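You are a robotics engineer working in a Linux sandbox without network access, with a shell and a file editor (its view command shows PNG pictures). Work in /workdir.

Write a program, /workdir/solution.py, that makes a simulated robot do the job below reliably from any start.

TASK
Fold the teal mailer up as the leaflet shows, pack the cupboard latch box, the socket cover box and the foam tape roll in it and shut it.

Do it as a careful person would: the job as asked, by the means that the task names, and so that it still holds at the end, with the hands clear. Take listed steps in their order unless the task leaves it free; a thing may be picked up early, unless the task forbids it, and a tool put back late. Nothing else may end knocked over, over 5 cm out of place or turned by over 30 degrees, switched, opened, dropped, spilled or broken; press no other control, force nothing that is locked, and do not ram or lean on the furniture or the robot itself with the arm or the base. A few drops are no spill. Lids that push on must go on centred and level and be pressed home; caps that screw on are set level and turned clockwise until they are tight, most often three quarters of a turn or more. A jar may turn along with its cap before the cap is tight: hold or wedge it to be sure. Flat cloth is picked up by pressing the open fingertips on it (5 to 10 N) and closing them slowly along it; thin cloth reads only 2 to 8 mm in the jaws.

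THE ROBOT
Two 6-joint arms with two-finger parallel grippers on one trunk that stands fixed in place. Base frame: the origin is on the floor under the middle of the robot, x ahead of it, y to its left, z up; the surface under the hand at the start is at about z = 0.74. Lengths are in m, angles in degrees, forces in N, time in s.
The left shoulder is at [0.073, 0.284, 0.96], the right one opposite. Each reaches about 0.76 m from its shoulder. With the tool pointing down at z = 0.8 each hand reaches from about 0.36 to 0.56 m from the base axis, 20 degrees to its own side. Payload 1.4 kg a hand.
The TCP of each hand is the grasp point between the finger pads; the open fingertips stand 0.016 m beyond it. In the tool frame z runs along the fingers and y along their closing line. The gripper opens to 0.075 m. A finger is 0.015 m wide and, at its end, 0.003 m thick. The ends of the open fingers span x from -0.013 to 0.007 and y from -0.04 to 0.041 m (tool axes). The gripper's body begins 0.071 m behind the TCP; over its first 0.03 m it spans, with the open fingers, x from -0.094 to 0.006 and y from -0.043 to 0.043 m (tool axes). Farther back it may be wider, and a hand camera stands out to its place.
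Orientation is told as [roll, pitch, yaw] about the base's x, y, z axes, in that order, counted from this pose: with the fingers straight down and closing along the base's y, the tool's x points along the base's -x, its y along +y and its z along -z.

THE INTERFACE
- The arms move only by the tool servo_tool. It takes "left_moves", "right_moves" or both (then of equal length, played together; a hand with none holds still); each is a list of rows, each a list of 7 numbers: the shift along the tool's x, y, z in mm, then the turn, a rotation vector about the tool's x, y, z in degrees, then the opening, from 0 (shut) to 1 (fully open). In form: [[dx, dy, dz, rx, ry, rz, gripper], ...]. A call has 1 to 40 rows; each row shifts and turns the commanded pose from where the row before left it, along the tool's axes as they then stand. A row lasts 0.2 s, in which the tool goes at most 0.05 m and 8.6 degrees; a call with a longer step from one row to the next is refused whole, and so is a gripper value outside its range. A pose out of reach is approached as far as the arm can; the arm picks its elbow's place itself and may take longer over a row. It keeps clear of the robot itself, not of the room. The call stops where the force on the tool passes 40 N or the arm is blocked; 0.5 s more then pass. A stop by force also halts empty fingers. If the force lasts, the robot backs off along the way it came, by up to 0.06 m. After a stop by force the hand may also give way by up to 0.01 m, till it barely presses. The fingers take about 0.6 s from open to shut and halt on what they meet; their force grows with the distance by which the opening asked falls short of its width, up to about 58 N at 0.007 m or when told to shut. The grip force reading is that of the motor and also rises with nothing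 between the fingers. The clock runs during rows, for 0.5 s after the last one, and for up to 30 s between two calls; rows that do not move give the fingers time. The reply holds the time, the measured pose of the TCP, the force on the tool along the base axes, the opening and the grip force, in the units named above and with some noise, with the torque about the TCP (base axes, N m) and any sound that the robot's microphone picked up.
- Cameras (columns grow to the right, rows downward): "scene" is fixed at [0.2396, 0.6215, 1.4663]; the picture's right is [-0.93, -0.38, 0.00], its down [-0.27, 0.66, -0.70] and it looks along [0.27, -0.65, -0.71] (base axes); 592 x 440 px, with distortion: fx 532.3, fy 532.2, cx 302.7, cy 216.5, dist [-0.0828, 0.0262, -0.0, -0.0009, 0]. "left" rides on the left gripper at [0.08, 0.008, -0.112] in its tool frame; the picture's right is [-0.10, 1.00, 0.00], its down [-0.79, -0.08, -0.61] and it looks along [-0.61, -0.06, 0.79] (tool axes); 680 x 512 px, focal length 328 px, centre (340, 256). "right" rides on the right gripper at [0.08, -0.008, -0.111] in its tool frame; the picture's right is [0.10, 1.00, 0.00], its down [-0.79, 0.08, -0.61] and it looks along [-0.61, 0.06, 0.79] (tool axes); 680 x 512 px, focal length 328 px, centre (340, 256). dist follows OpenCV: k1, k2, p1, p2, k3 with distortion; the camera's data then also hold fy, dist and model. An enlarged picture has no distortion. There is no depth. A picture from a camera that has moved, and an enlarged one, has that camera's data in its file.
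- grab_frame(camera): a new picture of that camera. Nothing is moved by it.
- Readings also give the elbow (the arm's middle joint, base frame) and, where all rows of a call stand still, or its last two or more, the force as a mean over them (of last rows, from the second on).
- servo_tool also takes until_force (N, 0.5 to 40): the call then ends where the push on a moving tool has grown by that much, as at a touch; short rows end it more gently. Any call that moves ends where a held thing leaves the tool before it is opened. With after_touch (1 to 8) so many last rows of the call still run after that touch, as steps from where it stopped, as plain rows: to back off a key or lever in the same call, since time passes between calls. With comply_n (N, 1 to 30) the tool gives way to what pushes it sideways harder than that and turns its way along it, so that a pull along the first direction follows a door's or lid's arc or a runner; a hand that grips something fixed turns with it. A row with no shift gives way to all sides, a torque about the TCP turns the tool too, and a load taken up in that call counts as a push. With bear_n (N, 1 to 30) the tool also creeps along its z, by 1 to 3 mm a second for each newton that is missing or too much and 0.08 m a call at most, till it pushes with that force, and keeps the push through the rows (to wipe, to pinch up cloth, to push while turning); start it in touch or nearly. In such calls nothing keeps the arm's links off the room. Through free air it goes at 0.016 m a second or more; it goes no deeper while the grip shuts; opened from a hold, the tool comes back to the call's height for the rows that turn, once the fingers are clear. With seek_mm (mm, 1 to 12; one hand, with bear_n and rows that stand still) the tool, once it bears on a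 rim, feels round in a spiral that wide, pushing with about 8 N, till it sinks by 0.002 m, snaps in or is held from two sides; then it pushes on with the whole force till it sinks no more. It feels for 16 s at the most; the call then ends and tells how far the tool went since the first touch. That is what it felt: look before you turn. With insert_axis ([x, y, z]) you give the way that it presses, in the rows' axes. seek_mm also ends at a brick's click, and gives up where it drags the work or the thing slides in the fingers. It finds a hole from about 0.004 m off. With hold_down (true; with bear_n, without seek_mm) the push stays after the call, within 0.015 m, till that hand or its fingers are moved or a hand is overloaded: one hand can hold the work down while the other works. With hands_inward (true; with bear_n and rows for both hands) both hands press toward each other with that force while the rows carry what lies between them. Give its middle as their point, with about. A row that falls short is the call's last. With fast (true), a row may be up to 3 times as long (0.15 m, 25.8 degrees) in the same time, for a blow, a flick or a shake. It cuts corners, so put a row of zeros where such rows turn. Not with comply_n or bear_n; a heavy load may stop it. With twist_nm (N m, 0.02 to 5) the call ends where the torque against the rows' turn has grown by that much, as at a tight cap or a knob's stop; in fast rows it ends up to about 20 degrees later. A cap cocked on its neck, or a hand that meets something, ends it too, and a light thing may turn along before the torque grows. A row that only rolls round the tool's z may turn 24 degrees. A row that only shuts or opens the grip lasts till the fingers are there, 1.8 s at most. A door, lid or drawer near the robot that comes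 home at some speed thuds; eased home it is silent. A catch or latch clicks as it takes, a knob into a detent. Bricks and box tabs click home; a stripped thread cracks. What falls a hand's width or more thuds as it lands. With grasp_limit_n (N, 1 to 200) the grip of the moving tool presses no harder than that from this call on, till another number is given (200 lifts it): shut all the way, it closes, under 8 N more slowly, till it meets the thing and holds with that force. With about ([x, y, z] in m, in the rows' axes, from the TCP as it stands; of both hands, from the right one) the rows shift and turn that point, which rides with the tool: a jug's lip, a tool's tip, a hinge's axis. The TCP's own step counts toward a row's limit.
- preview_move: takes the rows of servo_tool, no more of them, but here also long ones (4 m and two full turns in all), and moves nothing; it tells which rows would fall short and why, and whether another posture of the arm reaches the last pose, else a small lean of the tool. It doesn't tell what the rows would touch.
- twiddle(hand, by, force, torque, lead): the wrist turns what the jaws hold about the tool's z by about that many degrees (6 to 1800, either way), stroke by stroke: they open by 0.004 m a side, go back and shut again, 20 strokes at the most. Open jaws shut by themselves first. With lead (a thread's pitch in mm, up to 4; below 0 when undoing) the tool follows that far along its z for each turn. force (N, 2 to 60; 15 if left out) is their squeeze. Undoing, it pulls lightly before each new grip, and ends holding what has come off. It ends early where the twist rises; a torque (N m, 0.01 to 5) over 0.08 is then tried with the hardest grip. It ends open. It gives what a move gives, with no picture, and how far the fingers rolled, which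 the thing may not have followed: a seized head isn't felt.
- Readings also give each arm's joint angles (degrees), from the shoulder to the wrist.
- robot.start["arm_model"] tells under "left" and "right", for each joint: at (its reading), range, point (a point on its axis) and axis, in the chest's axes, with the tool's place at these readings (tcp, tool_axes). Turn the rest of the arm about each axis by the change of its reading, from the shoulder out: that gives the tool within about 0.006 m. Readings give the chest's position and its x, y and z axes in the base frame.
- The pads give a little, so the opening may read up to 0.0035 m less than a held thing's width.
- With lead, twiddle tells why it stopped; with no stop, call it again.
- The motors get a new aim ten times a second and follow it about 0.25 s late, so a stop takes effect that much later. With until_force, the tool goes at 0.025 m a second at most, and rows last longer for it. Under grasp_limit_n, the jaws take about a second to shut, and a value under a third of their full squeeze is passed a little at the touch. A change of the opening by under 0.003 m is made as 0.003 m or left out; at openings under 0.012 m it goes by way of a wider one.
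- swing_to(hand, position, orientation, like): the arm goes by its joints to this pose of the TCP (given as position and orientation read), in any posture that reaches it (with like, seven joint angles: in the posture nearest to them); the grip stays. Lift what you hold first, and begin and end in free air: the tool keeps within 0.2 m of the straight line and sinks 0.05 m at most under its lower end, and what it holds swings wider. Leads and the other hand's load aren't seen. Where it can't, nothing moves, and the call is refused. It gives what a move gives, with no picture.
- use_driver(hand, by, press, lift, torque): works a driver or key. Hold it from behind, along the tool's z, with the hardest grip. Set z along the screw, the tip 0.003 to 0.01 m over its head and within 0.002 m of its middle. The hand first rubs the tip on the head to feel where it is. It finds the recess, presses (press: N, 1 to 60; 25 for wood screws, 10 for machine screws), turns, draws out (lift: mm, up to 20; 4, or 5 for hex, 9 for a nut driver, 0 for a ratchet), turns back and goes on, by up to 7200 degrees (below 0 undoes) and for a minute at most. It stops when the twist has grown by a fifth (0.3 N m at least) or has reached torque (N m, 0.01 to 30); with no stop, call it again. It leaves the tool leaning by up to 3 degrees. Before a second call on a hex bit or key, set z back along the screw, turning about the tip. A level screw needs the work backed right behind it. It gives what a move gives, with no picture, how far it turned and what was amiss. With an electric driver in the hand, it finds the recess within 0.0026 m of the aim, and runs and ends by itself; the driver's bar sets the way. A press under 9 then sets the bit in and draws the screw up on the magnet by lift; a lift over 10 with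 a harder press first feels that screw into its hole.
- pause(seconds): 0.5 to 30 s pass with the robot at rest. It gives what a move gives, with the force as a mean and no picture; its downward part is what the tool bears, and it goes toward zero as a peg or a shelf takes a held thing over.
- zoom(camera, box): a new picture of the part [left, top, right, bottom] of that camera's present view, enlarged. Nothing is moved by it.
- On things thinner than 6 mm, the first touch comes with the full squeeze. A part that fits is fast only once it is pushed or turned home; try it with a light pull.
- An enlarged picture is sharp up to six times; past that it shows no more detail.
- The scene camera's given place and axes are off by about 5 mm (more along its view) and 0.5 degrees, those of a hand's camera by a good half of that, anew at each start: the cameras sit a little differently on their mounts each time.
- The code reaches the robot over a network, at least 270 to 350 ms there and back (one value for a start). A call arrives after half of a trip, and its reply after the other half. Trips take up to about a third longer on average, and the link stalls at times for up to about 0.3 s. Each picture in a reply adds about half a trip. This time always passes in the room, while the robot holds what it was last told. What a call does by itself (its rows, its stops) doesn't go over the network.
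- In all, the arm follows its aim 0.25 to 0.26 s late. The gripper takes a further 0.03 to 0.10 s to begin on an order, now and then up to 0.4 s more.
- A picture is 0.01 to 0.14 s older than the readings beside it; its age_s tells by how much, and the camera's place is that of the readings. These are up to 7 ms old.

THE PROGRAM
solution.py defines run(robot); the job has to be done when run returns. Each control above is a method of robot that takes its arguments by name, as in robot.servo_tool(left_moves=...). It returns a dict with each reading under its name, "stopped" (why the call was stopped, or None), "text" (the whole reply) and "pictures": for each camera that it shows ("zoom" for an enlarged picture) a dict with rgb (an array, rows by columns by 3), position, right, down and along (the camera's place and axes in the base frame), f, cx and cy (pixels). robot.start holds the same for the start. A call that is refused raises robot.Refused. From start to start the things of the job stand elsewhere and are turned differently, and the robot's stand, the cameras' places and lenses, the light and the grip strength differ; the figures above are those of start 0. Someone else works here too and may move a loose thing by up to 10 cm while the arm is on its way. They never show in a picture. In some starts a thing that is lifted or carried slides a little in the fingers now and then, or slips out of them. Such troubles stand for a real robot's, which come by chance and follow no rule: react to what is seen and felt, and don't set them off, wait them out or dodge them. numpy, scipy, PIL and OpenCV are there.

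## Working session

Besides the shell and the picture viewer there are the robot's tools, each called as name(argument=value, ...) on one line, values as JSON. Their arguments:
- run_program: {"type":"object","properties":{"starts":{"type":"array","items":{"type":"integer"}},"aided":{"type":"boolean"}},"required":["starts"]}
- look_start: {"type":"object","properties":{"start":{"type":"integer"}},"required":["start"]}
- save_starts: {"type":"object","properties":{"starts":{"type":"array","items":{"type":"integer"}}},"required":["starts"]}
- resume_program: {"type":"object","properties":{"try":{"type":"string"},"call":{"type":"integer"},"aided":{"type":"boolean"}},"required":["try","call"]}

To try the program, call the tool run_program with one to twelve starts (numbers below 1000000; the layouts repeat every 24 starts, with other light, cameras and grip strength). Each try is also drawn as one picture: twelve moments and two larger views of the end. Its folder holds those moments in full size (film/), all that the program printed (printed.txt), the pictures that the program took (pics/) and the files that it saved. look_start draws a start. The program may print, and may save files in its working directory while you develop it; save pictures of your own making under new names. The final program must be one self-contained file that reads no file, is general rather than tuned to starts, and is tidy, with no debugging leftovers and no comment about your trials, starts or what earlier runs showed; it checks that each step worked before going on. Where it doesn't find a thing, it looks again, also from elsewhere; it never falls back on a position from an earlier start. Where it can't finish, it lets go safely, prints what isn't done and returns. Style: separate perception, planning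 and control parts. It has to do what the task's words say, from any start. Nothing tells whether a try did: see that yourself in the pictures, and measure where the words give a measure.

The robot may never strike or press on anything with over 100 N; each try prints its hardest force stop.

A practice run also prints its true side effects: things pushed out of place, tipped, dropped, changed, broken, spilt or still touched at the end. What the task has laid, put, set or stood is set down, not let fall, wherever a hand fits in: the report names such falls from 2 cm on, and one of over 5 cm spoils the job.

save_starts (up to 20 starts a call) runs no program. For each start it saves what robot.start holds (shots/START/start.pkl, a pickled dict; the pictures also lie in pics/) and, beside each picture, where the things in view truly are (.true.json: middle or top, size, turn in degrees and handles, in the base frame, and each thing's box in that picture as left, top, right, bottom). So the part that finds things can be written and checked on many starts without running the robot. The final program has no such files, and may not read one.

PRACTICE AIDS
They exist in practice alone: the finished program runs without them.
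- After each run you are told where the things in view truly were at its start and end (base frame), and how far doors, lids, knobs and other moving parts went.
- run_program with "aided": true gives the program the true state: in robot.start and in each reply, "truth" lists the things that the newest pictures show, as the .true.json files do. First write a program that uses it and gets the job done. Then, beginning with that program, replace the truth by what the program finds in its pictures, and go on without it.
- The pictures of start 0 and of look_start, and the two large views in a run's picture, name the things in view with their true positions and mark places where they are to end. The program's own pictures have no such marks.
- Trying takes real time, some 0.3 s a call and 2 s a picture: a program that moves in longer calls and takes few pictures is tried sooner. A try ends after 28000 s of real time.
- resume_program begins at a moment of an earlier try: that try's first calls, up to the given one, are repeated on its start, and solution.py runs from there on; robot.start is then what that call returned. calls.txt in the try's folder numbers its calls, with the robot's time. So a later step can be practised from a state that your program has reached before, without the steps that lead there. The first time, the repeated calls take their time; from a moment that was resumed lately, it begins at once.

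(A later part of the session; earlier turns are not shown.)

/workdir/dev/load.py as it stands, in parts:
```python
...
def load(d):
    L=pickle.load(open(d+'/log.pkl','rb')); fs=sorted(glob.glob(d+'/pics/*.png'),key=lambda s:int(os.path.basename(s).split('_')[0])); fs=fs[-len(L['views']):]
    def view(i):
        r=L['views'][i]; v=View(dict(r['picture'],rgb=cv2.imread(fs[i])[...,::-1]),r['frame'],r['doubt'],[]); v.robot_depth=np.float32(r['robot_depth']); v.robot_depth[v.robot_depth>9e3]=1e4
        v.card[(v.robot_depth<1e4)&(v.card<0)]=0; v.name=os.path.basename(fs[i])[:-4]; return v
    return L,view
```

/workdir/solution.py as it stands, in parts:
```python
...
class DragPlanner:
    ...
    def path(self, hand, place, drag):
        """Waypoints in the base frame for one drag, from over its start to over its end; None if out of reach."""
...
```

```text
truly, parts that move: teal mailer left front ear turns from 90 (shut) to 0 (open) degrees: -0 at the start, -25.7 to 164.6 on the way, 90 at the end; teal mailer left outer wall turns from 90 (shut) to 0 (open) degrees: -0 at the start, -0 to 90.4 on the way, 89.6 at the end; teal mailer left wall top turns from 90 (shut) to 0 (open) degrees: 0 at the start, 0 to 90.2 on the way, 89.9 at the end; teal mailer front wall turns from 90 (shut) to 0 (open) degrees: 0 at the start, 0 to 147.5 on the way, 89.4 at the end; teal mailer left inner wall turns from 90 (shut) to 0 (open) degrees: 0 at the start, 0 to 110.6 on the way, 89.6 at the end; teal mailer left back ear turns from 90 (shut) to 0 (open) degrees: 0 at the start, -24.3 to 168.4 on the way, 89.9 at the end; teal mailer right front ear turns from 90 (shut) to 0 (open) degrees: -0 at the start, -25.7 to 164.3 on the way, 89.5 at the end; teal mailer back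 wall turns from 90 (shut) to 0 (open) degrees: -0 at the start, -0 to 146.7 on the way, 91 at the end
The mailer is folded, packed and shut.

start 193: the program ran to its end; ended at 1145 s after 766 calls; force stops 0; side effects: none; picture: runs/087_start193/film.png
truly, at the start (base frame, m): teal mailer middle [0.464, 0.078, 0.741], turned 119.0 degrees; cupboard latch box middle [0.461, 0.419, 0.749], turned -154.0 degrees; teal mailer inside top [0.46, 0.076, 0.743], turned 119.0 degrees; socket cover box middle [0.499, -0.407, 0.748], turned -177.0 degrees; foam tape roll middle [0.606, -0.219, 0.748], turned -149.0 degrees; teal mailer left lid wing middle [0.362, -0.105, 0.741], turned to 0.0 degrees (shut 90.0, open 0.0); teal mailer right back ear middle [0.33, 0.134, 0.741], turned to 0.0 degrees (shut 90.0, open 0.0); teal mailer left back ear middle [0.442, -0.065, 0.741], turned to 0.0 degrees (shut 90.0, open 0.0); teal mailer right lid wing middle [0.255, 0.085, 0.741], turned to 0.0 degrees (shut 90.0, open 0.0); teal mailer right outer wall middle [0.4, 0.191, 0.741], turned to -0.0 degrees (shut 90.0, open 0.0); teal mailer lid middle [0.308, -0.01, 0.741], turned to -0.0 degrees (shut 90.0, open 0.0); teal mailer right wall top middle [0.38, 0.226, 0.741], turned to 0.0 degrees (shut 90.0, open 0.0); teal mailer tuck flap middle [0.233, -0.052, 0.741], turned to -0.0 degrees (shut 90.0, open 0.0); teal mailer back wall middle [0.385, 0.034, 0.741], turned to -0.0 degrees (shut 90.0, open 0.0); teal mailer right inner wall middle [0.361, 0.26, 0.741], turned to 0.0 degrees (shut 90.0, open 0.0); teal mailer left wall top middle [0.547, -0.07, 0.741], turned to 0.0 degrees (shut 90.0, open 0.0)
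truly, at the end (base frame, m): teal mailer middle [0.401, 0.009, 0.741], turned -88.0 degrees; cupboard latch box middle [0.403, 0.008, 0.752], turned 91.0 degrees; socket cover box middle [0.402, 0.013, 0.769], turned -88.0 degrees; foam tape roll middle [0.404, 0.009, 0.786], turned -56.0 degrees; teal mailer left wall top middle [0.397, 0.099, 0.815], turned to 88.9 degrees (shut 90.0, open 0.0); teal mailer right wall top middle [0.405, -0.081, 0.815], turned to 89.6 degrees (shut 90.0, open 0.0); teal mailer left outer wall middle [0.397, 0.103, 0.778], turned to 89.7 degrees (shut 90.0, open 0.0); teal mailer left front ear middle [0.367, 0.098, 0.777], turned to 90.0 degrees (shut 90.0, open 0.0); teal mailer left inner wall middle [0.398, 0.096, 0.779], turned to 90.6 degrees (shut 90.0, open 0.0); teal mailer left lid wing middle [0.4, 0.088, 0.785], turned to 97.8 degrees (shut 90.0, open 0.0); teal mailer right front ear middle [0.374, -0.082, 0.777], turned to 89.5 degrees (shut 90.0, open 0.0); teal mailer right outer wall middle [0.405, -0.084, 0.778], turned to 89.6 degrees (shut 90.0, open 0.0); teal mailer right inner wall middle [0.405, -0.077, 0.779], turned to 89.9 degrees (shut 90.0, open 0.0); teal mailer right lid wing middle [0.406, -0.068, 0.786], turned to 100.4 degrees (shut 90.0, open 0.0); teal mailer right back ear middle [0.434, -0.079, 0.776], turned to 89.5 degrees (shut 90.0, open 0.0); teal mailer lid middle [0.401, 0.009, 0.812], turned to 91.5 degrees (shut 90.0, open 0.0)
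truly, parts that move: teal mailer left lid wing turns from 90 (shut) to 0 (open) degrees: 0 at the start, 0 to 168.7 on the way, 97.8 at the end; teal mailer right back ear turns from 90 (shut) to 0 (open) degrees: 0 at the start, -18 to 171.7 on the way, 89.5 at the end; teal mailer left back ear turns from 90 (shut) to 0 (open) degrees: 0 at the start, -18 to 164 on the way, 90.1 at the end; teal mailer right lid wing turns from 90 (shut) to 0 (open) degrees: 0 at the start, 0 to 169.3 on the way, 100.4 at the end; teal mailer right outer wall turns from 90 (shut) to 0 (open) degrees: -0 at the start, -0 to 90.1 on the way, 89.6 at the end; teal mailer lid turns from 90 (shut) to 0 (open) degrees: -0 at the start, -12.2 to 91.5 on the way, 91.5 at the end; teal mailer right wall top turns from 90 (shut) to 0 (open) degrees: 0 at the start, 0 to 90.8 on the way, 89.6 at the end; teal mailer tuck flap turns from 90 (shut) to 0 (open) degrees: -0 at the start, -1.4 to 114.2 on the way, 88.2 at the end
The mailer is folded, packed and shut.

start 194: the program ran to its end; ended at 1121 s after 747 calls; force stops 1, the hardest at 40 N; side effects: none; picture: runs/087_start194/film.png
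truly, at the start (base frame, m): teal mailer middle [0.504, 0.009, 0.741], turned 28.0 degrees; cupboard latch box middle [0.529, 0.346, 0.749], turned 89.0 degrees; teal mailer inside top [0.502, 0.012, 0.743], turned 28.0 degrees; socket cover box middle [0.462, -0.471, 0.748], turned 52.0 degrees; foam tape roll middle [0.412, -0.282, 0.748], turned -80.0 degrees; teal mailer left inner wall middle [0.319, -0.088, 0.741], turned to -0.0 degrees (shut 90.0, open 0.0); teal mailer left wall top middle [0.354, -0.07, 0.741], turned to -0.0 degrees (shut 90.0, open 0.0); teal mailer left front ear middle [0.445, -0.123, 0.741], turned to -0.0 degrees (shut 90.0, open 0.0); teal mailer left outer wall middle [0.389, -0.052, 0.741], turned to -0.0 degrees (shut 90.0, open 0.0); teal mailer left back ear middle [0.362, 0.035, 0.741], turned to 0.0 degrees (shut 90.0, open 0.0); teal mailer front wall middle [0.546, -0.071, 0.741], turned to -0.0 degrees (shut 90.0, open 0.0); teal mailer tuck flap middle [0.381, 0.243, 0.741], turned to -0.0 degrees (shut 90.0, open 0.0); teal mailer back wall middle [0.462, 0.089, 0.741], turned to -0.0 degrees (shut 90.0, open 0.0); teal mailer left lid wing middle [0.325, 0.116, 0.741], turned to 0.0 degrees (shut 90.0, open 0.0); teal mailer lid middle [0.421, 0.168, 0.741], turned to -0.0 degrees (shut 90.0, open 0.0); teal mailer right lid wing middle [0.518, 0.218, 0.741], turned to 0.0 degrees (shut 90.0, open 0.0)
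truly, at the end (base frame, m): teal mailer middle [0.4, 0.0, 0.741], turned -90.0 degrees; cupboard latch box middle [0.402, -0.004, 0.752], turned -92.0 degrees; socket cover box middle [0.401, 0.001, 0.769], turned 89.0 degrees; foam tape roll middle [0.402, 0.0, 0.786], turned 11.0 degrees; teal mailer left wall top middle [0.399, 0.09, 0.814], turned to 92.2 degrees (shut 90.0, open 0.0); teal mailer right wall top middle [0.4, -0.09, 0.815], turned to 89.5 degrees (shut 90.0, open 0.0); teal mailer left front ear middle [0.369, 0.09, 0.777], turned to 90.0 degrees (shut 90.0, open 0.0); teal mailer left outer wall middle [0.399, 0.094, 0.778], turned to 89.7 degrees (shut 90.0, open 0.0); teal mailer right front ear middle [0.369, -0.09, 0.777], turned to 89.5 degrees (shut 90.0, open 0.0); teal mailer right outer wall middle [0.4, -0.093, 0.778], turned to 89.6 degrees (shut 90.0, open 0.0); teal mailer right inner wall middle [0.4, -0.086, 0.779], turned to 89.9 degrees (shut 90.0, open 0.0); teal mailer left lid wing middle [0.402, 0.078, 0.786], turned to 98.9 degrees (shut 90.0, open 0.0); teal mailer right lid wing middle [0.402, -0.078, 0.786], turned to 98.0 degrees (shut 90.0, open 0.0); teal mailer right back ear middle [0.429, -0.09, 0.776], turned to 89.5 degrees (shut 90.0, open 0.0); teal mailer lid middle [0.4, 0.0, 0.813], turned to 91.2 degrees (shut 90.0, open 0.0); teal mailer front wall middle [0.345, 0.0, 0.778], turned to 89.4 degrees (shut 90.0, open 0.0)
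truly, parts that move: teal mailer left inner wall turns from 90 (shut) to 0 (open) degrees: -0 at the start, -0.1 to 111.3 on the way, 87.2 at the end; teal mailer left wall top turns from 90 (shut) to 0 (open) degrees: -0 at the start, -0.1 to 93.9 on the way, 92.2 at the end; teal mailer left front ear turns from 90 (shut) to 0 (open) degrees: -0 at the start, -23.7 to 165.1 on the way, 90 at the end; teal mailer left outer wall turns from 90 (shut) to 0 (open) degrees: -0 at the start, -1.4 to 90.2 on the way, 89.7 at the end; teal mailer left back ear turns from 90 (shut) to 0 (open) degrees: 0 at the start, -22.2 to 166 on the way, 90 at the end; teal mailer front wall turns from 90 (shut) to 0 (open) degrees: -0 at the start, -0 to 146.9 on the way, 89.4 at the end; teal mailer tuck flap turns from 90 (shut) to 0 (open) degrees: -0 at the start, -1.4 to 114.3 on the way, 88.4 at the end; teal mailer back wall turns from 90 (shut) to 0 (open) degrees: -0 at the start, -0 to 145.9 on the way, 90.9 at the end
The mailer is folded, packed and shut.

start 195: the program ran to its end; ended at 1204 s after 768 calls; force stops 0; side effects: none; picture: runs/087_start195/film.png
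truly, at the start (base frame, m): teal mailer middle [0.455, -0.051, 0.741], turned 109.0 degrees; cupboard latch box middle [0.381, 0.282, 0.749], turned -12.0 degrees; teal mailer inside top [0.451, -0.052, 0.743], turned 109.0 degrees; socket cover box middle [0.377, -0.461, 0.748], turned -81.0 degrees; foam tape roll middle [0.276, -0.324, 0.748], turned 126.0 degrees; teal mailer right lid wing middle [0.251, -0.006, 0.741], turned to 0.0 degrees (shut 90.0, open 0.0); teal mailer right back ear middle [0.334, 0.028, 0.741], turned to 0.0 degrees (shut 90.0, open 0.0); teal mailer left lid wing middle [0.322, -0.212, 0.741], turned to 0.0 degrees (shut 90.0, open 0.0); teal mailer left back ear middle [0.408, -0.188, 0.741], turned to 0.0 degrees (shut 90.0, open 0.0); teal mailer right outer wall middle [0.413, 0.072, 0.741], turned to -0.0 degrees (shut 90.0, open 0.0); teal mailer right wall top middle [0.4, 0.11, 0.741], turned to 0.0 degrees (shut 90.0, open 0.0); teal mailer lid middle [0.285, -0.109, 0.741], turned to -0.0 degrees (shut 90.0, open 0.0); teal mailer back wall middle [0.369, -0.08, 0.741], turned to -0.0 degrees (shut 90.0, open 0.0); teal mailer right inner wall middle [0.387, 0.147, 0.741], turned to 0.0 degrees (shut 90.0, open 0.0); teal mailer tuck flap middle [0.205, -0.137, 0.741], turned to -0.0 degrees (shut 90.0, open 0.0); teal mailer left outer wall middle [0.497, -0.174, 0.741], turned to -0.0 degrees (shut 90.0, open 0.0)
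truly, at the end (base frame, m): teal mailer middle [0.4, 0.005, 0.741], turned -92.0 degrees; cupboard latch box middle [0.401, 0.002, 0.752], turned -93.0 degrees; socket cover box middle [0.4, 0.004, 0.769], turned 89.0 degrees; foam tape roll middle [0.399, 0.0, 0.786], turned 122.0 degrees; teal mailer left wall top middle [0.403, 0.095, 0.814], turned to 92.7 degrees (shut 90.0, open 0.0); teal mailer right wall top middle [0.397, -0.086, 0.815], turned to 89.7 degrees (shut 90.0, open 0.0); teal mailer left front ear middle [0.373, 0.095, 0.777], turned to 90.0 degrees (shut 90.0, open 0.0); teal mailer left outer wall middle [0.403, 0.098, 0.778], turned to 89.7 degrees (shut 90.0, open 0.0); teal mailer right outer wall middle [0.397, -0.089, 0.778], turned to 89.6 degrees (shut 90.0, open 0.0); teal mailer left lid wing middle [0.405, 0.083, 0.786], turned to 97.7 degrees (shut 90.0, open 0.0); teal mailer right inner wall middle [0.397, -0.082, 0.779], turned to 89.8 degrees (shut 90.0, open 0.0); teal mailer right lid wing middle [0.4, -0.073, 0.786], turned to 98.9 degrees (shut 90.0, open 0.0); teal mailer lid middle [0.401, 0.005, 0.812], turned to 91.4 degrees (shut 90.0, open 0.0); teal mailer front wall middle [0.346, 0.006, 0.778], turned to 89.4 degrees (shut 90.0, open 0.0); teal mailer tuck flap middle [0.349, 0.006, 0.777], turned to 88.2 degrees (shut 90.0, open 0.0); teal mailer back wall middle [0.454, 0.003, 0.778], turned to 91.0 degrees (shut 90.0, open 0.0)
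truly, parts that move: teal mailer right lid wing turns from 90 (shut) to 0 (open) degrees: 0 at the start, 0 to 170.1 on the way, 98.9 at the end; teal mailer right back ear turns from 90 (shut) to 0 (open) degrees: 0 at the start, -19.8 to 161.1 on the way, 89.5 at the end; teal mailer left lid wing turns from 90 (shut) to 0 (open) degrees: 0 at the start, 0 to 164.6 on the way, 97.7 at the end; teal mailer left back ear turns from 90 (shut) to 0 (open) degrees: 0 at the start, -19.8 to 159.8 on the way, 90 at the end; teal mailer right outer wall turns from 90 (shut) to 0 (open) degrees: -0 at the start, -0 to 90.3 on the way, 89.6 at the end; teal mailer right wall top turns from 90 (shut) to 0 (open) degrees: 0 at the start, -0.1 to 94.7 on the way, 89.7 at the end; teal mailer lid turns from 90 (shut) to 0 (open) degrees: -0 at the start, -12.3 to 91.5 on the way, 91.4 at the end; teal mailer back wall turns from 90 (shut) to 0 (open) degrees: -0 at the start, -0 to 145 on the way, 91 at the end
The mailer is folded, packed and shut.

start 196: the program ran to its end; ended at 1184 s after 770 calls; force stops 1, the hardest at 40 N; side effects: none; picture: runs/087_start196/film.png
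truly, at the start (base frame, m): teal mailer middle [0.487, 0.087, 0.741], turned -151.0 degrees; cupboard latch box middle [0.403, 0.36, 0.749], turned -57.0 degrees; teal mailer inside top [0.489, 0.083, 0.743], turned -151.0 degrees; socket cover box middle [0.292, -0.254, 0.748], turned 103.0 degrees; foam tape roll middle [0.516, -0.43, 0.748], turned -46.0 degrees; teal mailer right inner wall middle [0.303, -0.013, 0.741], turned to 0.0 degrees (shut 90.0, open 0.0); teal mailer right wall top middle [0.338, 0.006, 0.741], turned to 0.0 degrees (shut 90.0, open 0.0); teal mailer right back ear middle [0.43, -0.046, 0.741], turned to 0.0 degrees (shut 90.0, open 0.0); teal mailer right front ear middle [0.344, 0.111, 0.741], turned to -0.0 degrees (shut 90.0, open 0.0); teal mailer right outer wall middle [0.373, 0.025, 0.741], turned to -0.0 degrees (shut 90.0, open 0.0); teal mailer right lid wing middle [0.477, -0.122, 0.741], turned to 0.0 degrees (shut 90.0, open 0.0); teal mailer front wall middle [0.444, 0.166, 0.741], turned to 0.0 degrees (shut 90.0, open 0.0); teal mailer back wall middle [0.53, 0.007, 0.741], turned to -0.0 degrees (shut 90.0, open 0.0); teal mailer lid middle [0.573, -0.071, 0.741], turned to -0.0 degrees (shut 90.0, open 0.0); teal mailer left front ear middle [0.544, 0.22, 0.741], turned to -0.0 degrees (shut 90.0, open 0.0); teal mailer tuck flap middle [0.614, -0.145, 0.741], turned to -0.0 degrees (shut 90.0, open 0.0)
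truly, at the end (base frame, m): teal mailer middle [0.402, -0.003, 0.741], turned -89.0 degrees; socket cover box middle [0.401, 0.0, 0.769], turned 93.0 degrees; foam tape roll middle [0.401, 0.002, 0.786], turned 45.0 degrees; teal mailer right wall top middle [0.404, -0.093, 0.815], turned to 88.6 degrees (shut 90.0, open 0.0); teal mailer left wall top middle [0.4, 0.087, 0.815], turned to 89.8 degrees (shut 90.0, open 0.0); teal mailer right front ear middle [0.374, -0.093, 0.777], turned to 89.5 degrees (shut 90.0, open 0.0); teal mailer right outer wall middle [0.404, -0.096, 0.778], turned to 89.6 degrees (shut 90.0, open 0.0); teal mailer left front ear middle [0.37, 0.087, 0.777], turned to 90.0 degrees (shut 90.0, open 0.0); teal mailer left outer wall middle [0.4, 0.091, 0.778], turned to 89.6 degrees (shut 90.0, open 0.0); teal mailer right inner wall middle [0.404, -0.089, 0.779], turned to 90.8 degrees (shut 90.0, open 0.0); teal mailer right lid wing middle [0.406, -0.081, 0.786], turned to 98.4 degrees (shut 90.0, open 0.0); teal mailer right back ear middle [0.433, -0.092, 0.776], turned to 89.5 degrees (shut 90.0, open 0.0); teal mailer left lid wing middle [0.403, 0.076, 0.786], turned to 98.1 degrees (shut 90.0, open 0.0); teal mailer lid middle [0.402, -0.003, 0.812], turned to 91.4 degrees (shut 90.0, open 0.0); teal mailer front wall middle [0.348, -0.004, 0.778], turned to 89.4 degrees (shut 90.0, open 0.0); teal mailer tuck flap middle [0.351, -0.004, 0.777], turned to 88.2 degrees (shut 90.0, open 0.0)
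truly, parts that move: teal mailer right inner wall turns from 90 (shut) to 0 (open) degrees: 0 at the start, -0.2 to 110.3 on the way, 90.8 at the end; teal mailer right wall top turns from 90 (shut) to 0 (open) degrees: 0 at the start, -0.2 to 89.9 on the way, 88.6 at the end; teal mailer right back ear turns from 90 (shut) to 0 (open) degrees: 0 at the start, -19.7 to 159.1 on the way, 89.5 at the end; teal mailer right front ear turns from 90 (shut) to 0 (open) degrees: -0 at the start, -27.8 to 164.1 on the way, 89.5 at the end; teal mailer right outer wall turns from 90 (shut) to 0 (open) degrees: -0 at the start, -0 to 90.3 on the way, 89.6 at the end; teal mailer right lid wing turns from 90 (shut) to 0 (open) degrees: 0 at the start, -0.2 to 165.8 on the way, 98.4 at the end; teal mailer front wall turns from 90 (shut) to 0 (open) degrees: 0 at the start, 0 to 148.6 on the way, 89.4 at the end; teal mailer back wall turns from 90 (shut) to 0 (open) degrees: -0 at the start, -0 to 145 on the way, 91 at the end
The mailer is folded, packed and shut.

start 197: the program ran to its end; ended at 1198 s after 761 calls; force stops 1, the hardest at 40 N; side effects: none; picture: runs/087_start197/film.png
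truly, at the start (base frame, m): teal mailer middle [0.453, 0.038, 0.741], turned -126.0 degrees; cupboard latch box middle [0.578, 0.307, 0.749], turned -161.0 degrees; teal mailer inside top [0.457, 0.036, 0.743], turned -126.0 degrees; socket cover box middle [0.436, -0.301, 0.748], turned 58.0 degrees; foam tape roll middle [0.566, -0.317, 0.748], turned -8.0 degrees; teal mailer right front ear middle [0.314, -0.002, 0.741], turned to -0.0 degrees (shut 90.0, open 0.0); teal mailer front wall middle [0.38, 0.091, 0.741], turned to 0.0 degrees (shut 90.0, open 0.0); teal mailer right outer wall middle [0.377, -0.067, 0.741], turned to -0.0 degrees (shut 90.0, open 0.0); teal mailer left front ear middle [0.448, 0.183, 0.741], turned to -0.0 degrees (shut 90.0, open 0.0); teal mailer right wall top middle [0.353, -0.099, 0.741], turned to 0.0 degrees (shut 90.0, open 0.0); teal mailer right inner wall middle [0.33, -0.131, 0.741], turned to 0.0 degrees (shut 90.0, open 0.0); teal mailer left outer wall middle [0.53, 0.143, 0.741], turned to -0.0 degrees (shut 90.0, open 0.0); teal mailer right back ear middle [0.458, -0.107, 0.741], turned to 0.0 degrees (shut 90.0, open 0.0); teal mailer back wall middle [0.527, -0.015, 0.741], turned to -0.0 degrees (shut 90.0, open 0.0); teal mailer left wall top middle [0.553, 0.175, 0.741], turned to 0.0 degrees (shut 90.0, open 0.0); teal mailer left back ear middle [0.592, 0.078, 0.741], turned to 0.0 degrees (shut 90.0, open 0.0)
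truly, at the end (base frame, m): teal mailer middle [0.407, 0.001, 0.741], turned -89.0 degrees; cupboard latch box middle [0.405, -0.005, 0.752], turned 90.0 degrees; socket cover box middle [0.409, 0.003, 0.769], turned 91.0 degrees; foam tape roll middle [0.409, 0.002, 0.786], turned 82.0 degrees; teal mailer left wall top middle [0.405, 0.091, 0.815], turned to 89.0 degrees (shut 90.0, open 0.0); teal mailer right wall top middle [0.409, -0.089, 0.815], turned to 90.0 degrees (shut 90.0, open 0.0); teal mailer left front ear middle [0.375, 0.09, 0.777], turned to 90.0 degrees (shut 90.0, open 0.0); teal mailer right front ear middle [0.378, -0.09, 0.777], turned to 89.5 degrees (shut 90.0, open 0.0); teal mailer left outer wall middle [0.405, 0.094, 0.778], turned to 89.6 degrees (shut 90.0, open 0.0); teal mailer right outer wall middle [0.409, -0.093, 0.778], turned to 89.6 degrees (shut 90.0, open 0.0); teal mailer right inner wall middle [0.408, -0.086, 0.779], turned to 89.4 degrees (shut 90.0, open 0.0); teal mailer left lid wing middle [0.408, 0.079, 0.786], turned to 98.9 degrees (shut 90.0, open 0.0); teal mailer right lid wing middle [0.41, -0.077, 0.786], turned to 97.9 degrees (shut 90.0, open 0.0); teal mailer right back ear middle [0.438, -0.089, 0.776], turned to 89.5 degrees (shut 90.0, open 0.0); teal mailer lid middle [0.407, 0.001, 0.812], turned to 91.4 degrees (shut 90.0, open 0.0); teal mailer front wall middle [0.353, 0.0, 0.778], turned to 89.4 degrees (shut 90.0, open 0.0)
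truly, parts that move: teal mailer right front ear turns from 90 (shut) to 0 (open) degrees: -0 at the start, -23.1 to 162.7 on the way, 89.5 at the end; teal mailer front wall turns from 90 (shut) to 0 (open) degrees: 0 at the start, 0 to 146.6 on the way, 89.4 at the end; teal mailer right outer wall turns from 90 (shut) to 0 (open) degrees: -0 at the start, -0 to 90.3 on the way, 89.6 at the end; teal mailer left front ear turns from 90 (shut) to 0 (open) degrees: -0 at the start, -23.1 to 165.7 on the way, 90 at the end; teal mailer right wall top turns from 90 (shut) to 0 (open) degrees: 0 at the start, -0.3 to 91.1 on the way, 90 at the end; teal mailer right inner wall turns from 90 (shut) to 0 (open) degrees: 0 at the start, -0.2 to 107 on the way, 89.4 at the end; teal mailer left outer wall turns from 90 (shut) to 0 (open) degrees: -0 at the start, -0 to 90.3 on the way, 89.6 at the end; teal mailer right back ear turns from 90 (shut) to 0 (open) degrees: 0 at the start, -17.6 to 157.2 on the way, 89.5 at the end
The mailer is folded, packed and shut.

start 198: the program ran to its end; ended at 1156 s after 745 calls; force stops 0; side effects: none; picture: runs/087_start198/film.png
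truly, at the start (base frame, m): teal mailer middle [0.367, -0.043, 0.741], turned -97.0 degrees; cupboard latch box middle [0.329, 0.315, 0.749], turned 162.0 degrees; teal mailer inside top [0.371, -0.043, 0.743], turned -97.0 degrees; socket cover box middle [0.368, -0.39, 0.748], turned -82.0 degrees; foam tape roll middle [0.534, -0.428, 0.748], turned 135.0 degrees; teal mailer right inner wall middle [0.342, -0.25, 0.741], turned to 0.0 degrees (shut 90.0, open 0.0); teal mailer right wall top middle [0.347, -0.212, 0.741], turned to 0.0 degrees (shut 90.0, open 0.0); teal mailer right outer wall middle [0.351, -0.172, 0.741], turned to -0.0 degrees (shut 90.0, open 0.0); teal mailer right front ear middle [0.265, -0.145, 0.741], turned to -0.0 degrees (shut 90.0, open 0.0); teal mailer right back ear middle [0.442, -0.167, 0.741], turned to 0.0 degrees (shut 90.0, open 0.0); teal mailer front wall middle [0.277, -0.032, 0.741], turned to 0.0 degrees (shut 90.0, open 0.0); teal mailer left inner wall middle [0.392, 0.165, 0.741], turned to 0.0 degrees (shut 90.0, open 0.0); teal mailer right lid wing middle [0.531, -0.172, 0.741], turned to 0.0 degrees (shut 90.0, open 0.0); teal mailer back wall middle [0.457, -0.054, 0.741], turned to -0.0 degrees (shut 90.0, open 0.0); teal mailer left wall top middle [0.387, 0.126, 0.741], turned to 0.0 degrees (shut 90.0, open 0.0); teal mailer lid middle [0.545, -0.064, 0.741], turned to -0.0 degrees (shut 90.0, open 0.0)
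truly, at the end (base frame, m): teal mailer middle [0.408, 0.0, 0.741], turned -91.0 degrees; socket cover box middle [0.406, 0.001, 0.769], turned 90.0 degrees; foam tape roll middle [0.406, 0.001, 0.786], turned -136.0 degrees; teal mailer left wall top middle [0.41, 0.091, 0.814], turned to 90.5 degrees (shut 90.0, open 0.0); teal mailer right wall top middle [0.407, -0.09, 0.815], turned to 88.8 degrees (shut 90.0, open 0.0); teal mailer left front ear middle [0.379, 0.091, 0.777], turned to 89.9 degrees (shut 90.0, open 0.0); teal mailer left outer wall middle [0.41, 0.094, 0.778], turned to 89.6 degrees (shut 90.0, open 0.0); teal mailer right front ear middle [0.377, -0.089, 0.777], turned to 89.5 degrees (shut 90.0, open 0.0); teal mailer right outer wall middle [0.407, -0.093, 0.778], turned to 89.6 degrees (shut 90.0, open 0.0); teal mailer right inner wall middle [0.407, -0.086, 0.779], turned to 90.6 degrees (shut 90.0, open 0.0); teal mailer left lid wing middle [0.412, 0.079, 0.785], turned to 98.2 degrees (shut 90.0, open 0.0); teal mailer right lid wing middle [0.409, -0.078, 0.785], turned to 97.4 degrees (shut 90.0, open 0.0); teal mailer right back ear middle [0.436, -0.09, 0.776], turned to 89.5 degrees (shut 90.0, open 0.0); teal mailer lid middle [0.409, 0.0, 0.812], turned to 91.5 degrees (shut 90.0, open 0.0); teal mailer front wall middle [0.354, 0.001, 0.778], turned to 89.3 degrees (shut 90.0, open 0.0); teal mailer tuck flap middle [0.357, 0.001, 0.777], turned to 88.2 degrees (shut 90.0, open 0.0)
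truly, parts that move: teal mailer right inner wall turns from 90 (shut) to 0 (open) degrees: 0 at the start, -0.1 to 110 on the way, 90.6 at the end; teal mailer right wall top turns from 90 (shut) to 0 (open) degrees: 0 at the start, -0.2 to 89.7 on the way, 88.8 at the end; teal mailer right outer wall turns from 90 (shut) to 0 (open) degrees: -0 at the start, -0 to 90.3 on the way, 89.6 at the end; teal mailer right front ear turns from 90 (shut) to 0 (open) degrees: -0 at the start, -25.8 to 160.3 on the way, 89.5 at the end; teal mailer right back ear turns from 90 (shut) to 0 (open) degrees: 0 at the start, -19.4 to 156.7 on the way, 89.5 at the end; teal mailer front wall turns from 90 (shut) to 0 (open) degrees: 0 at the start, 0 to 147.6 on the way, 89.3 at the end; teal mailer left inner wall turns from 90 (shut) to 0 (open) degrees: 0 at the start, -0.1 to 110.4 on the way, 89 at the end; teal mailer right lid wing turns from 90 (shut) to 0 (open) degrees: 0 at the start, -1.4 to 164.3 on the way, 97.4 at the end
The mailer is folded, packed and shut.

start 199: the program ran to its end; ended at 1172 s after 736 calls; force stops 0; side effects: none; picture: runs/087_start199/film.png
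truly, at the start (base frame, m): teal mailer middle [0.429, -0.135, 0.741], turned -151.0 degrees; cupboard latch box middle [0.437, 0.241, 0.749], turned -150.0 degrees; teal mailer inside top [0.431, -0.138, 0.743], turned -151.0 degrees; socket cover box middle [0.269, -0.389, 0.748], turned -3.0 degrees; foam tape roll middle [0.451, -0.472, 0.748], turned -57.0 degrees; teal mailer right lid wing middle [0.42, -0.344, 0.741], turned to 0.0 degrees (shut 90.0, open 0.0); teal mailer right back ear middle [0.372, -0.268, 0.741], turned to 0.0 degrees (shut 90.0, open 0.0); teal mailer right front ear middle [0.286, -0.112, 0.741], turned to -0.0 degrees (shut 90.0, open 0.0); teal mailer front wall middle [0.385, -0.056, 0.741], turned to 0.0 degrees (shut 90.0, open 0.0); teal mailer right wall top middle [0.28, -0.217, 0.741], turned to 0.0 degrees (shut 90.0, open 0.0); teal mailer right outer wall middle [0.315, -0.198, 0.741], turned to -0.0 degrees (shut 90.0, open 0.0); teal mailer right inner wall middle [0.246, -0.236, 0.741], turned to 0.0 degrees (shut 90.0, open 0.0); teal mailer lid middle [0.516, -0.292, 0.741], turned to -0.0 degrees (shut 90.0, open 0.0); teal mailer back wall middle [0.473, -0.214, 0.741], turned to -0.0 degrees (shut 90.0, open 0.0); teal mailer left front ear middle [0.486, -0.002, 0.741], turned to -0.0 degrees (shut 90.0, open 0.0); teal mailer tuck flap middle [0.557, -0.366, 0.741], turned to -0.0 degrees (shut 90.0, open 0.0)
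truly, at the end (base frame, m): teal mailer middle [0.399, 0.0, 0.741], turned -89.0 degrees; socket cover box middle [0.397, 0.005, 0.769], turned 92.0 degrees; foam tape roll middle [0.397, 0.005, 0.786], turned 33.0 degrees; teal mailer right wall top middle [0.4, -0.09, 0.815], turned to 87.8 degrees (shut 90.0, open 0.0); teal mailer left wall top middle [0.398, 0.09, 0.815], turned to 88.7 degrees (shut 90.0, open 0.0); teal mailer right front ear middle [0.37, -0.09, 0.777], turned to 89.5 degrees (shut 90.0, open 0.0); teal mailer right outer wall middle [0.4, -0.093, 0.778], turned to 89.6 degrees (shut 90.0, open 0.0); teal mailer left front ear middle [0.368, 0.09, 0.777], turned to 90.0 degrees (shut 90.0, open 0.0); teal mailer left outer wall middle [0.398, 0.094, 0.778], turned to 89.6 degrees (shut 90.0, open 0.0); teal mailer right inner wall middle [0.4, -0.086, 0.779], turned to 91.6 degrees (shut 90.0, open 0.0); teal mailer right lid wing middle [0.402, -0.078, 0.786], turned to 98.8 degrees (shut 90.0, open 0.0); teal mailer left lid wing middle [0.4, 0.078, 0.786], turned to 98.3 degrees (shut 90.0, open 0.0); teal mailer right back ear middle [0.429, -0.09, 0.776], turned to 89.5 degrees (shut 90.0, open 0.0); teal mailer lid middle [0.399, 0.0, 0.812], turned to 91.5 degrees (shut 90.0, open 0.0); teal mailer front wall middle [0.344, 0.0, 0.778], turned to 89.4 degrees (shut 90.0, open 0.0); teal mailer tuck flap middle [0.348, 0.0, 0.777], turned to 88.2 degrees (shut 90.0, open 0.0)
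truly, parts that move: teal mailer right lid wing turns from 90 (shut) to 0 (open) degrees: 0 at the start, -0.1 to 166.8 on the way, 98.8 at the end; teal mailer right back ear turns from 90 (shut) to 0 (open) degrees: 0 at the start, -23.6 to 159.8 on the way, 89.5 at the end; teal mailer right front ear turns from 90 (shut) to 0 (open) degrees: -0 at the start, -26.5 to 163.2 on the way, 89.5 at the end; teal mailer front wall turns from 90 (shut) to 0 (open) degrees: 0 at the start, -0.1 to 147.8 on the way, 89.4 at the end; teal mailer right wall top turns from 90 (shut) to 0 (open) degrees: 0 at the start, -0.1 to 90.5 on the way, 87.8 at the end; teal mailer right outer wall turns from 90 (shut) to 0 (open) degrees: -0 at the start, -0 to 90.3 on the way, 89.6 at the end; teal mailer right inner wall turns from 90 (shut) to 0 (open) degrees: 0 at the start, -0.1 to 111.4 on the way, 91.6 at the end; teal mailer lid turns from 90 (shut) to 0 (open) degrees: -0 at the start, -12.2 to 91.5 on the way, 91.5 at the end
The mailer is folded, packed and shut.

start 200: the program ran to its end; ended at 1155 s after 769 calls; force stops 1, the hardest at 40 N; side effects: none; picture: runs/087_start200/film.png
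truly, at the start (base frame, m): teal mailer middle [0.338, -0.077, 0.741], turned -113.0 degrees; cupboard latch box middle [0.374, 0.323, 0.749], turned -86.0 degrees; teal mailer inside top [0.342, -0.079, 0.743], turned -113.0 degrees; socket cover box middle [0.646, -0.38, 0.748], turned -23.0 degrees; foam tape roll middle [0.426, -0.379, 0.748], turned 160.0 degrees; teal mailer left front ear middle [0.302, 0.063, 0.741], turned to -0.0 degrees (shut 90.0, open 0.0); teal mailer front wall middle [0.255, -0.041, 0.741], turned to -0.0 degrees (shut 90.0, open 0.0); teal mailer left outer wall middle [0.39, 0.042, 0.741], turned to -0.0 degrees (shut 90.0, open 0.0); teal mailer left wall top middle [0.406, 0.079, 0.741], turned to 0.0 degrees (shut 90.0, open 0.0); teal mailer left inner wall middle [0.421, 0.115, 0.741], turned to 0.0 degrees (shut 90.0, open 0.0); teal mailer right front ear middle [0.211, -0.146, 0.741], turned to -0.0 degrees (shut 90.0, open 0.0); teal mailer right wall top middle [0.271, -0.233, 0.741], turned to 0.0 degrees (shut 90.0, open 0.0); teal mailer right outer wall middle [0.287, -0.196, 0.741], turned to -0.0 degrees (shut 90.0, open 0.0); teal mailer right inner wall middle [0.255, -0.269, 0.741], turned to 0.0 degrees (shut 90.0, open 0.0); teal mailer right back ear middle [0.375, -0.217, 0.741], turned to 0.0 degrees (shut 90.0, open 0.0); teal mailer left back ear middle [0.465, -0.008, 0.741], turned to 0.0 degrees (shut 90.0, open 0.0)
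truly, at the end (base frame, m): teal mailer middle [0.4, -0.01, 0.741], turned -90.0 degrees; cupboard latch box middle [0.401, -0.012, 0.752], turned 89.0 degrees; socket cover box middle [0.4, -0.007, 0.769], turned 91.0 degrees; foam tape roll middle [0.4, -0.008, 0.786], turned -110.0 degrees; teal mailer right wall top middle [0.401, -0.1, 0.815], turned to 89.0 degrees (shut 90.0, open 0.0); teal mailer left wall top middle [0.399, 0.081, 0.815], turned to 89.3 degrees (shut 90.0, open 0.0); teal mailer right front ear middle [0.371, -0.1, 0.777], turned to 89.5 degrees (shut 90.0, open 0.0); teal mailer right outer wall middle [0.401, -0.103, 0.778], turned to 89.6 degrees (shut 90.0, open 0.0); teal mailer right inner wall middle [0.401, -0.096, 0.779], turned to 90.4 degrees (shut 90.0, open 0.0); teal mailer right lid wing middle [0.403, -0.088, 0.786], turned to 98.1 degrees (shut 90.0, open 0.0); teal mailer left front ear middle [0.369, 0.08, 0.777], turned to 90.0 degrees (shut 90.0, open 0.0); teal mailer left outer wall middle [0.399, 0.084, 0.778], turned to 89.6 degrees (shut 90.0, open 0.0); teal mailer left lid wing middle [0.402, 0.069, 0.786], turned to 97.0 degrees (shut 90.0, open 0.0); teal mailer lid middle [0.401, -0.01, 0.812], turned to 91.4 degrees (shut 90.0, open 0.0); teal mailer front wall middle [0.346, -0.01, 0.778], turned to 89.4 degrees (shut 90.0, open 0.0); teal mailer tuck flap middle [0.349, -0.01, 0.777], turned to 88.2 degrees (shut 90.0, open 0.0)
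truly, parts that move: teal mailer left front ear turns from 90 (shut) to 0 (open) degrees: -0 at the start, -22.9 to 165.7 on the way, 90 at the end; teal mailer front wall turns from 90 (shut) to 0 (open) degrees: -0 at the start, -0 to 146.5 on the way, 89.4 at the end; teal mailer left outer wall turns from 90 (shut) to 0 (open) degrees: -0 at the start, -0 to 90.4 on the way, 89.6 at the end; teal mailer left wall top turns from 90 (shut) to 0 (open) degrees: 0 at the start, 0 to 90.5 on the way, 89.3 at the end; teal mailer left inner wall turns from 90 (shut) to 0 (open) degrees: 0 at the start, -0.1 to 110.6 on the way, 90.1 at the end; teal mailer right front ear turns from 90 (shut) to 0 (open) degrees: -0 at the start, -22.9 to 164.9 on the way, 89.5 at the end; teal mailer right wall top turns from 90 (shut) to 0 (open) degrees: 0 at the start, -0.2 to 90 on the way, 89 at the end; teal mailer right outer wall turns from 90 (shut) to 0 (open) degrees: -0 at the start, -0 to 90.3 on the way, 89.6 at the end
The mailer is folded, packed and shut.

start 201: the program ran to its end; ended at 1280 s after 795 calls; force stops 2, the hardest at 40 N; side effects: none; picture: runs/087_start201/film.png
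truly, at the start (base frame, m): teal mailer middle [0.438, -0.071, 0.741], turned -89.0 degrees; cupboard latch box middle [0.394, 0.411, 0.749], turned 21.0 degrees; teal mailer inside top [0.442, -0.071, 0.743], turned -89.0 degrees; socket cover box middle [0.618, -0.295, 0.748], turned -68.0 degrees; foam tape roll middle [0.293, -0.255, 0.748], turned -163.0 degrees; teal mailer right front ear middle [0.351, -0.186, 0.741], turned to -0.0 degrees (shut 90.0, open 0.0); teal mailer front wall middle [0.347, -0.073, 0.741], turned to -0.0 degrees (shut 90.0, open 0.0); teal mailer left front ear middle [0.346, 0.041, 0.741], turned to -0.0 degrees (shut 90.0, open 0.0); teal mailer right outer wall middle [0.44, -0.201, 0.741], turned to -0.0 degrees (shut 90.0, open 0.0); teal mailer right wall top middle [0.441, -0.241, 0.741], turned to 0.0 degrees (shut 90.0, open 0.0); teal mailer left outer wall middle [0.435, 0.059, 0.741], turned to -0.0 degrees (shut 90.0, open 0.0); teal mailer left wall top middle [0.434, 0.099, 0.741], turned to 0.0 degrees (shut 90.0, open 0.0); teal mailer right inner wall middle [0.442, -0.28, 0.741], turned to 0.0 degrees (shut 90.0, open 0.0); teal mailer left inner wall middle [0.434, 0.138, 0.741], turned to 0.0 degrees (shut 90.0, open 0.0); teal mailer right back ear middle [0.529, -0.183, 0.741], turned to 0.0 degrees (shut 90.0, open 0.0); teal mailer back wall middle [0.528, -0.069, 0.741], turned to -0.0 degrees (shut 90.0, open 0.0)
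truly, at the end (base frame, m): teal mailer middle [0.404, -0.001, 0.741], turned -90.0 degrees; socket cover box middle [0.404, 0.001, 0.769], turned -91.0 degrees; foam tape roll middle [0.407, -0.003, 0.786], turned -73.0 degrees; teal mailer right wall top middle [0.404, -0.091, 0.815], turned to 89.6 degrees (shut 90.0, open 0.0); teal mailer left wall top middle [0.403, 0.089, 0.815], turned to 89.6 degrees (shut 90.0, open 0.0); teal mailer right outer wall middle [0.404, -0.094, 0.778], turned to 89.6 degrees (shut 90.0, open 0.0); teal mailer left front ear middle [0.373, 0.089, 0.777], turned to 90.0 degrees (shut 90.0, open 0.0); teal mailer left outer wall middle [0.403, 0.093, 0.778], turned to 89.7 degrees (shut 90.0, open 0.0); teal mailer right inner wall middle [0.404, -0.087, 0.779], turned to 89.9 degrees (shut 90.0, open 0.0); teal mailer right lid wing middle [0.406, -0.079, 0.786], turned to 98.5 degrees (shut 90.0, open 0.0); teal mailer left lid wing middle [0.406, 0.077, 0.786], turned to 98.6 degrees (shut 90.0, open 0.0); teal mailer lid middle [0.404, -0.001, 0.812], turned to 91.4 degrees (shut 90.0, open 0.0); teal mailer front wall middle [0.349, -0.001, 0.778], turned to 89.4 degrees (shut 90.0, open 0.0); teal mailer tuck flap middle [0.352, -0.001, 0.777], turned to 88.2 degrees (shut 90.0, open 0.0); teal mailer back wall middle [0.457, 0.0, 0.778], turned to 90.8 degrees (shut 90.0, open 0.0)
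truly, parts that move: teal mailer right front ear turns from 90 (shut) to 0 (open) degrees: -0 at the start, -26.5 to 162 on the way, 89.5 at the end; teal mailer front wall turns from 90 (shut) to 0 (open) degrees: -0 at the start, -0 to 147.8 on the way, 89.4 at the end; teal mailer left front ear turns from 90 (shut) to 0 (open) degrees: -0 at the start, -26.5 to 165.1 on the way, 90 at the end; teal mailer right outer wall turns from 90 (shut) to 0 (open) degrees: -0 at the start, -0 to 90.3 on the way, 89.6 at the end; teal mailer right wall top turns from 90 (shut) to 0 (open) degrees: 0 at the start, -0.2 to 91 on the way, 89.6 at the end; teal mailer left outer wall turns from 90 (shut) to 0 (open) degrees: -0 at the start, -0 to 90.4 on the way, 89.7 at the end; teal mailer left wall top turns from 90 (shut) to 0 (open) degrees: 0 at the start, 0 to 91.2 on the way, 89.6 at the end; teal mailer right inner wall turns from 90 (shut) to 0 (open) degrees: 0 at the start, -0.1 to 109.5 on the way, 89.9 at the end
The mailer is folded, packed and shut.
```

```bash
cd /workdir; cmp solution.py runs/087_start190/solution.py && cmp solution.py /tmp/final_086.py && echo "solution.py is the tested file"; python3 - <<'EOF'
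import glob,os,json
import numpy as np
from PIL import Image,ImageDraw
num=lambda f:int(os.path.basename(f).split('_')[0])
pics=lambda d:sorted(glob.glob(d+'/pics/*.png'),key=num)
tag=lambda f:str(num(f))+os.path.basename(f).split('_')[1][0]
for d in sorted(glob.glob('runs/08[67]_start*')):
    fs=pics(d); sc=[k for k,f in enumerate(fs) if 'scene' in f]
    z=next(k for k,f in enumerate(fs) if 'zoom' in f)
    m=max(k for k in sc if num(fs[k])<100)
    print(d[-3:],'scene',[num(fs[k]) for k in sc],'|',' '.join(tag(f) for f in fs[m+7:z]))
def red(f):
    a=np.asarray(Image.open(f).convert('RGB'),float)[120:300,230:450]; return ((a[...,0]>1.9*a[...,1])&(a[...,0]>1.7*a[...,2])&(a[...,0]>40)).sum()
def down(f):
    p=json.load(open(f[:-4]+'.json')); return 'right' in f and abs(p['position'][1]+0.1)<0.03 and 0.36<p['position'][0]<0.43 and p['along'][2]<-0.7
files=[]
for s in (191,196,198,199,201):
    c=[f for f in pics(f'runs/087_start{s}')[-30:] if down(f)]; files.append(max(c,key=red))
files+=[pics(f'runs/087_start{s}')[-1] for s in range(190,202)]
w,h=250,188; out=Image.new('RGB',(w*6,h*3))
for k,f in enumerate(files):
    k+=k>=5
    i=Image.open(f).convert('RGB').resize((w,h),Image.LANCZOS).point(lambda v:int(255*(v/255)**0.65))
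    ImageDraw.Draw(i).text((3,3),f.split('/')[1][9:]+' '+tag(f),fill='yellow'); out.paste(i,(w*(k%6),h*(k//6)))
out.save('dev/a.png')
EOF
```

```text
solution.py is the tested file
178 scene [0, 5, 11, 91] | 115r 119r 135r 139l 143l 159l 162r 166r 182r 188l
179 scene [0, 5, 11, 93] | 118r 122r 138r 142r 146r 162r 168l 172l 187l 191l
180 scene [0, 6, 85] | 110r 114r 130r 134l 138l 154l 159l
181 scene [0, 5, 83, 105, 643] | 105s 110l 114l 117l 121l 124l 129l 145l 148r 152r 156r 171r 177r 181r 196r 200l
182 scene [0, 5, 11, 102] | 31l 35l 38l 42l 45l 49l 65r 69r 73r 76r 80r 83r 87r 91r 94r 98r 102s 105l 109l 112l 116r 120r 123r 127r 131r 147r 151l 155l 171l 177l
183 scene [0, 5, 85] | 110l 114l 130l 136r 140r 156r 159r 164r 179r 183l
184 scene [0, 5, 11, 90] | 115l 119l 135l 138r 142r 158r 164r 168r 183r 187l
185 scene [0, 5, 83] | 108r 112r 128r 131r 136r 152r 155l 160l 175l 181l
186 scene [0, 5, 11, 92] | 116r 121r 125r 141r 144r 148r 164r 168l 172l 187l 193l
187 scene [0, 5, 11, 90] | 116l 120l 136l 139r 144r 159r 163r 167r 173r 176r 181r 197r 201l
188 scene [0, 5, 11, 91] | 116r 119r 123r 139r 145l 149l 165l 169l
189 scene [0, 6, 12, 94] | 118l 122l 138l 142r 146r 161r 167r 172r 187r 191l
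190 scene [0, 5, 84] | 109r 113r 119r 123r 139r 143l 147l 163l 168r 173r 188r 192l
191 scene [0, 6, 12, 91] | 115l 119l 135l 139r 143r 159r 164r 169r 184r 188l
192 scene [0, 6, 12, 92] | 117r 121r 127r 131r 135r 151r 157l 161l 176l 180l
193 scene [0, 5, 11, 91] | 115l 119l 135l 139r 143r 158r 164r 169r 173r 188r 192l
194 scene [0, 5, 84] | 109r 113r 129r 132l 137l 153l 156r 160r 176r 181l
195 scene [0, 5, 83] | 108r 112r 128r 131r 136r 152r 155l 159l 174l 180l
196 scene [0, 5, 11, 91] | 116r 120r 124r 140r 144l 148l 164l 167r 172r 187r 193l
197 scene [0, 6, 12, 93] | 118r 122r 126r 142r 146l 150l 166l 169r 173r 189r 195l
198 scene [0, 5, 83] | 108r 112r 128r 132r 137r 141r 157r 160l 164l 180l 186l
199 scene [0, 5, 11, 92] | 117r 120r 124r 140r 144l 148l 163l 169l
200 scene [0, 5, 11, 92] | 117r 121r 137r 141r 145r 161r 164l 168l 172l 188l 194l
201 scene [0, 6, 86] | 111l 115l 131l 134r 139r 144r 149r 164r 167r 172r 187r 193l
```

View /workdir/dev/a.png

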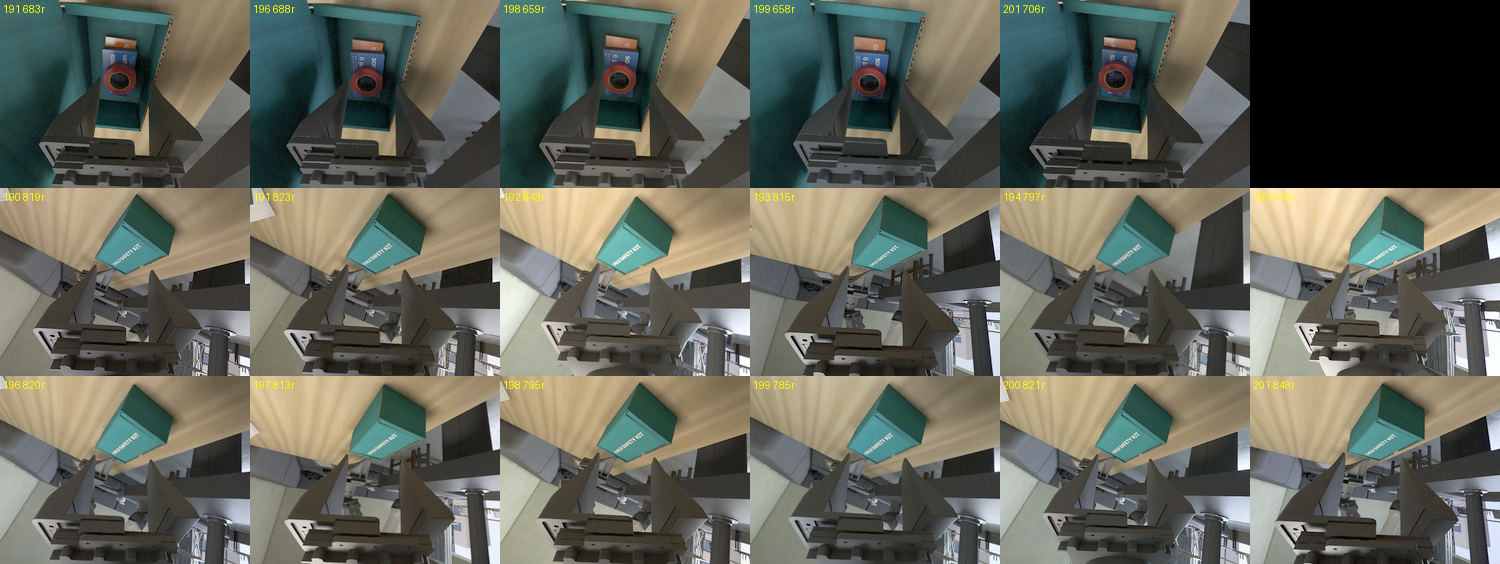

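```bash
cd /workdir && cmp solution.py /tmp/final_086.py && echo same_as_final; for d in runs/086_* runs/087_*; do [ -f $d/solution.py ] && (cmp -s solution.py $d/solution.py && echo "ok $d" || echo "DIFF $d"); done | sort | uniq -c | awk '{print $2}' | sort | uniq -c; python3 -m py_compile solution.py && echo compiles; wc -l solution.py; grep -nE "open\(|pickle|truth|imwrite|\.save\(" solution.py | head
```

```text
same_as_final
     24 ok
compiles
2770 solution.py
```

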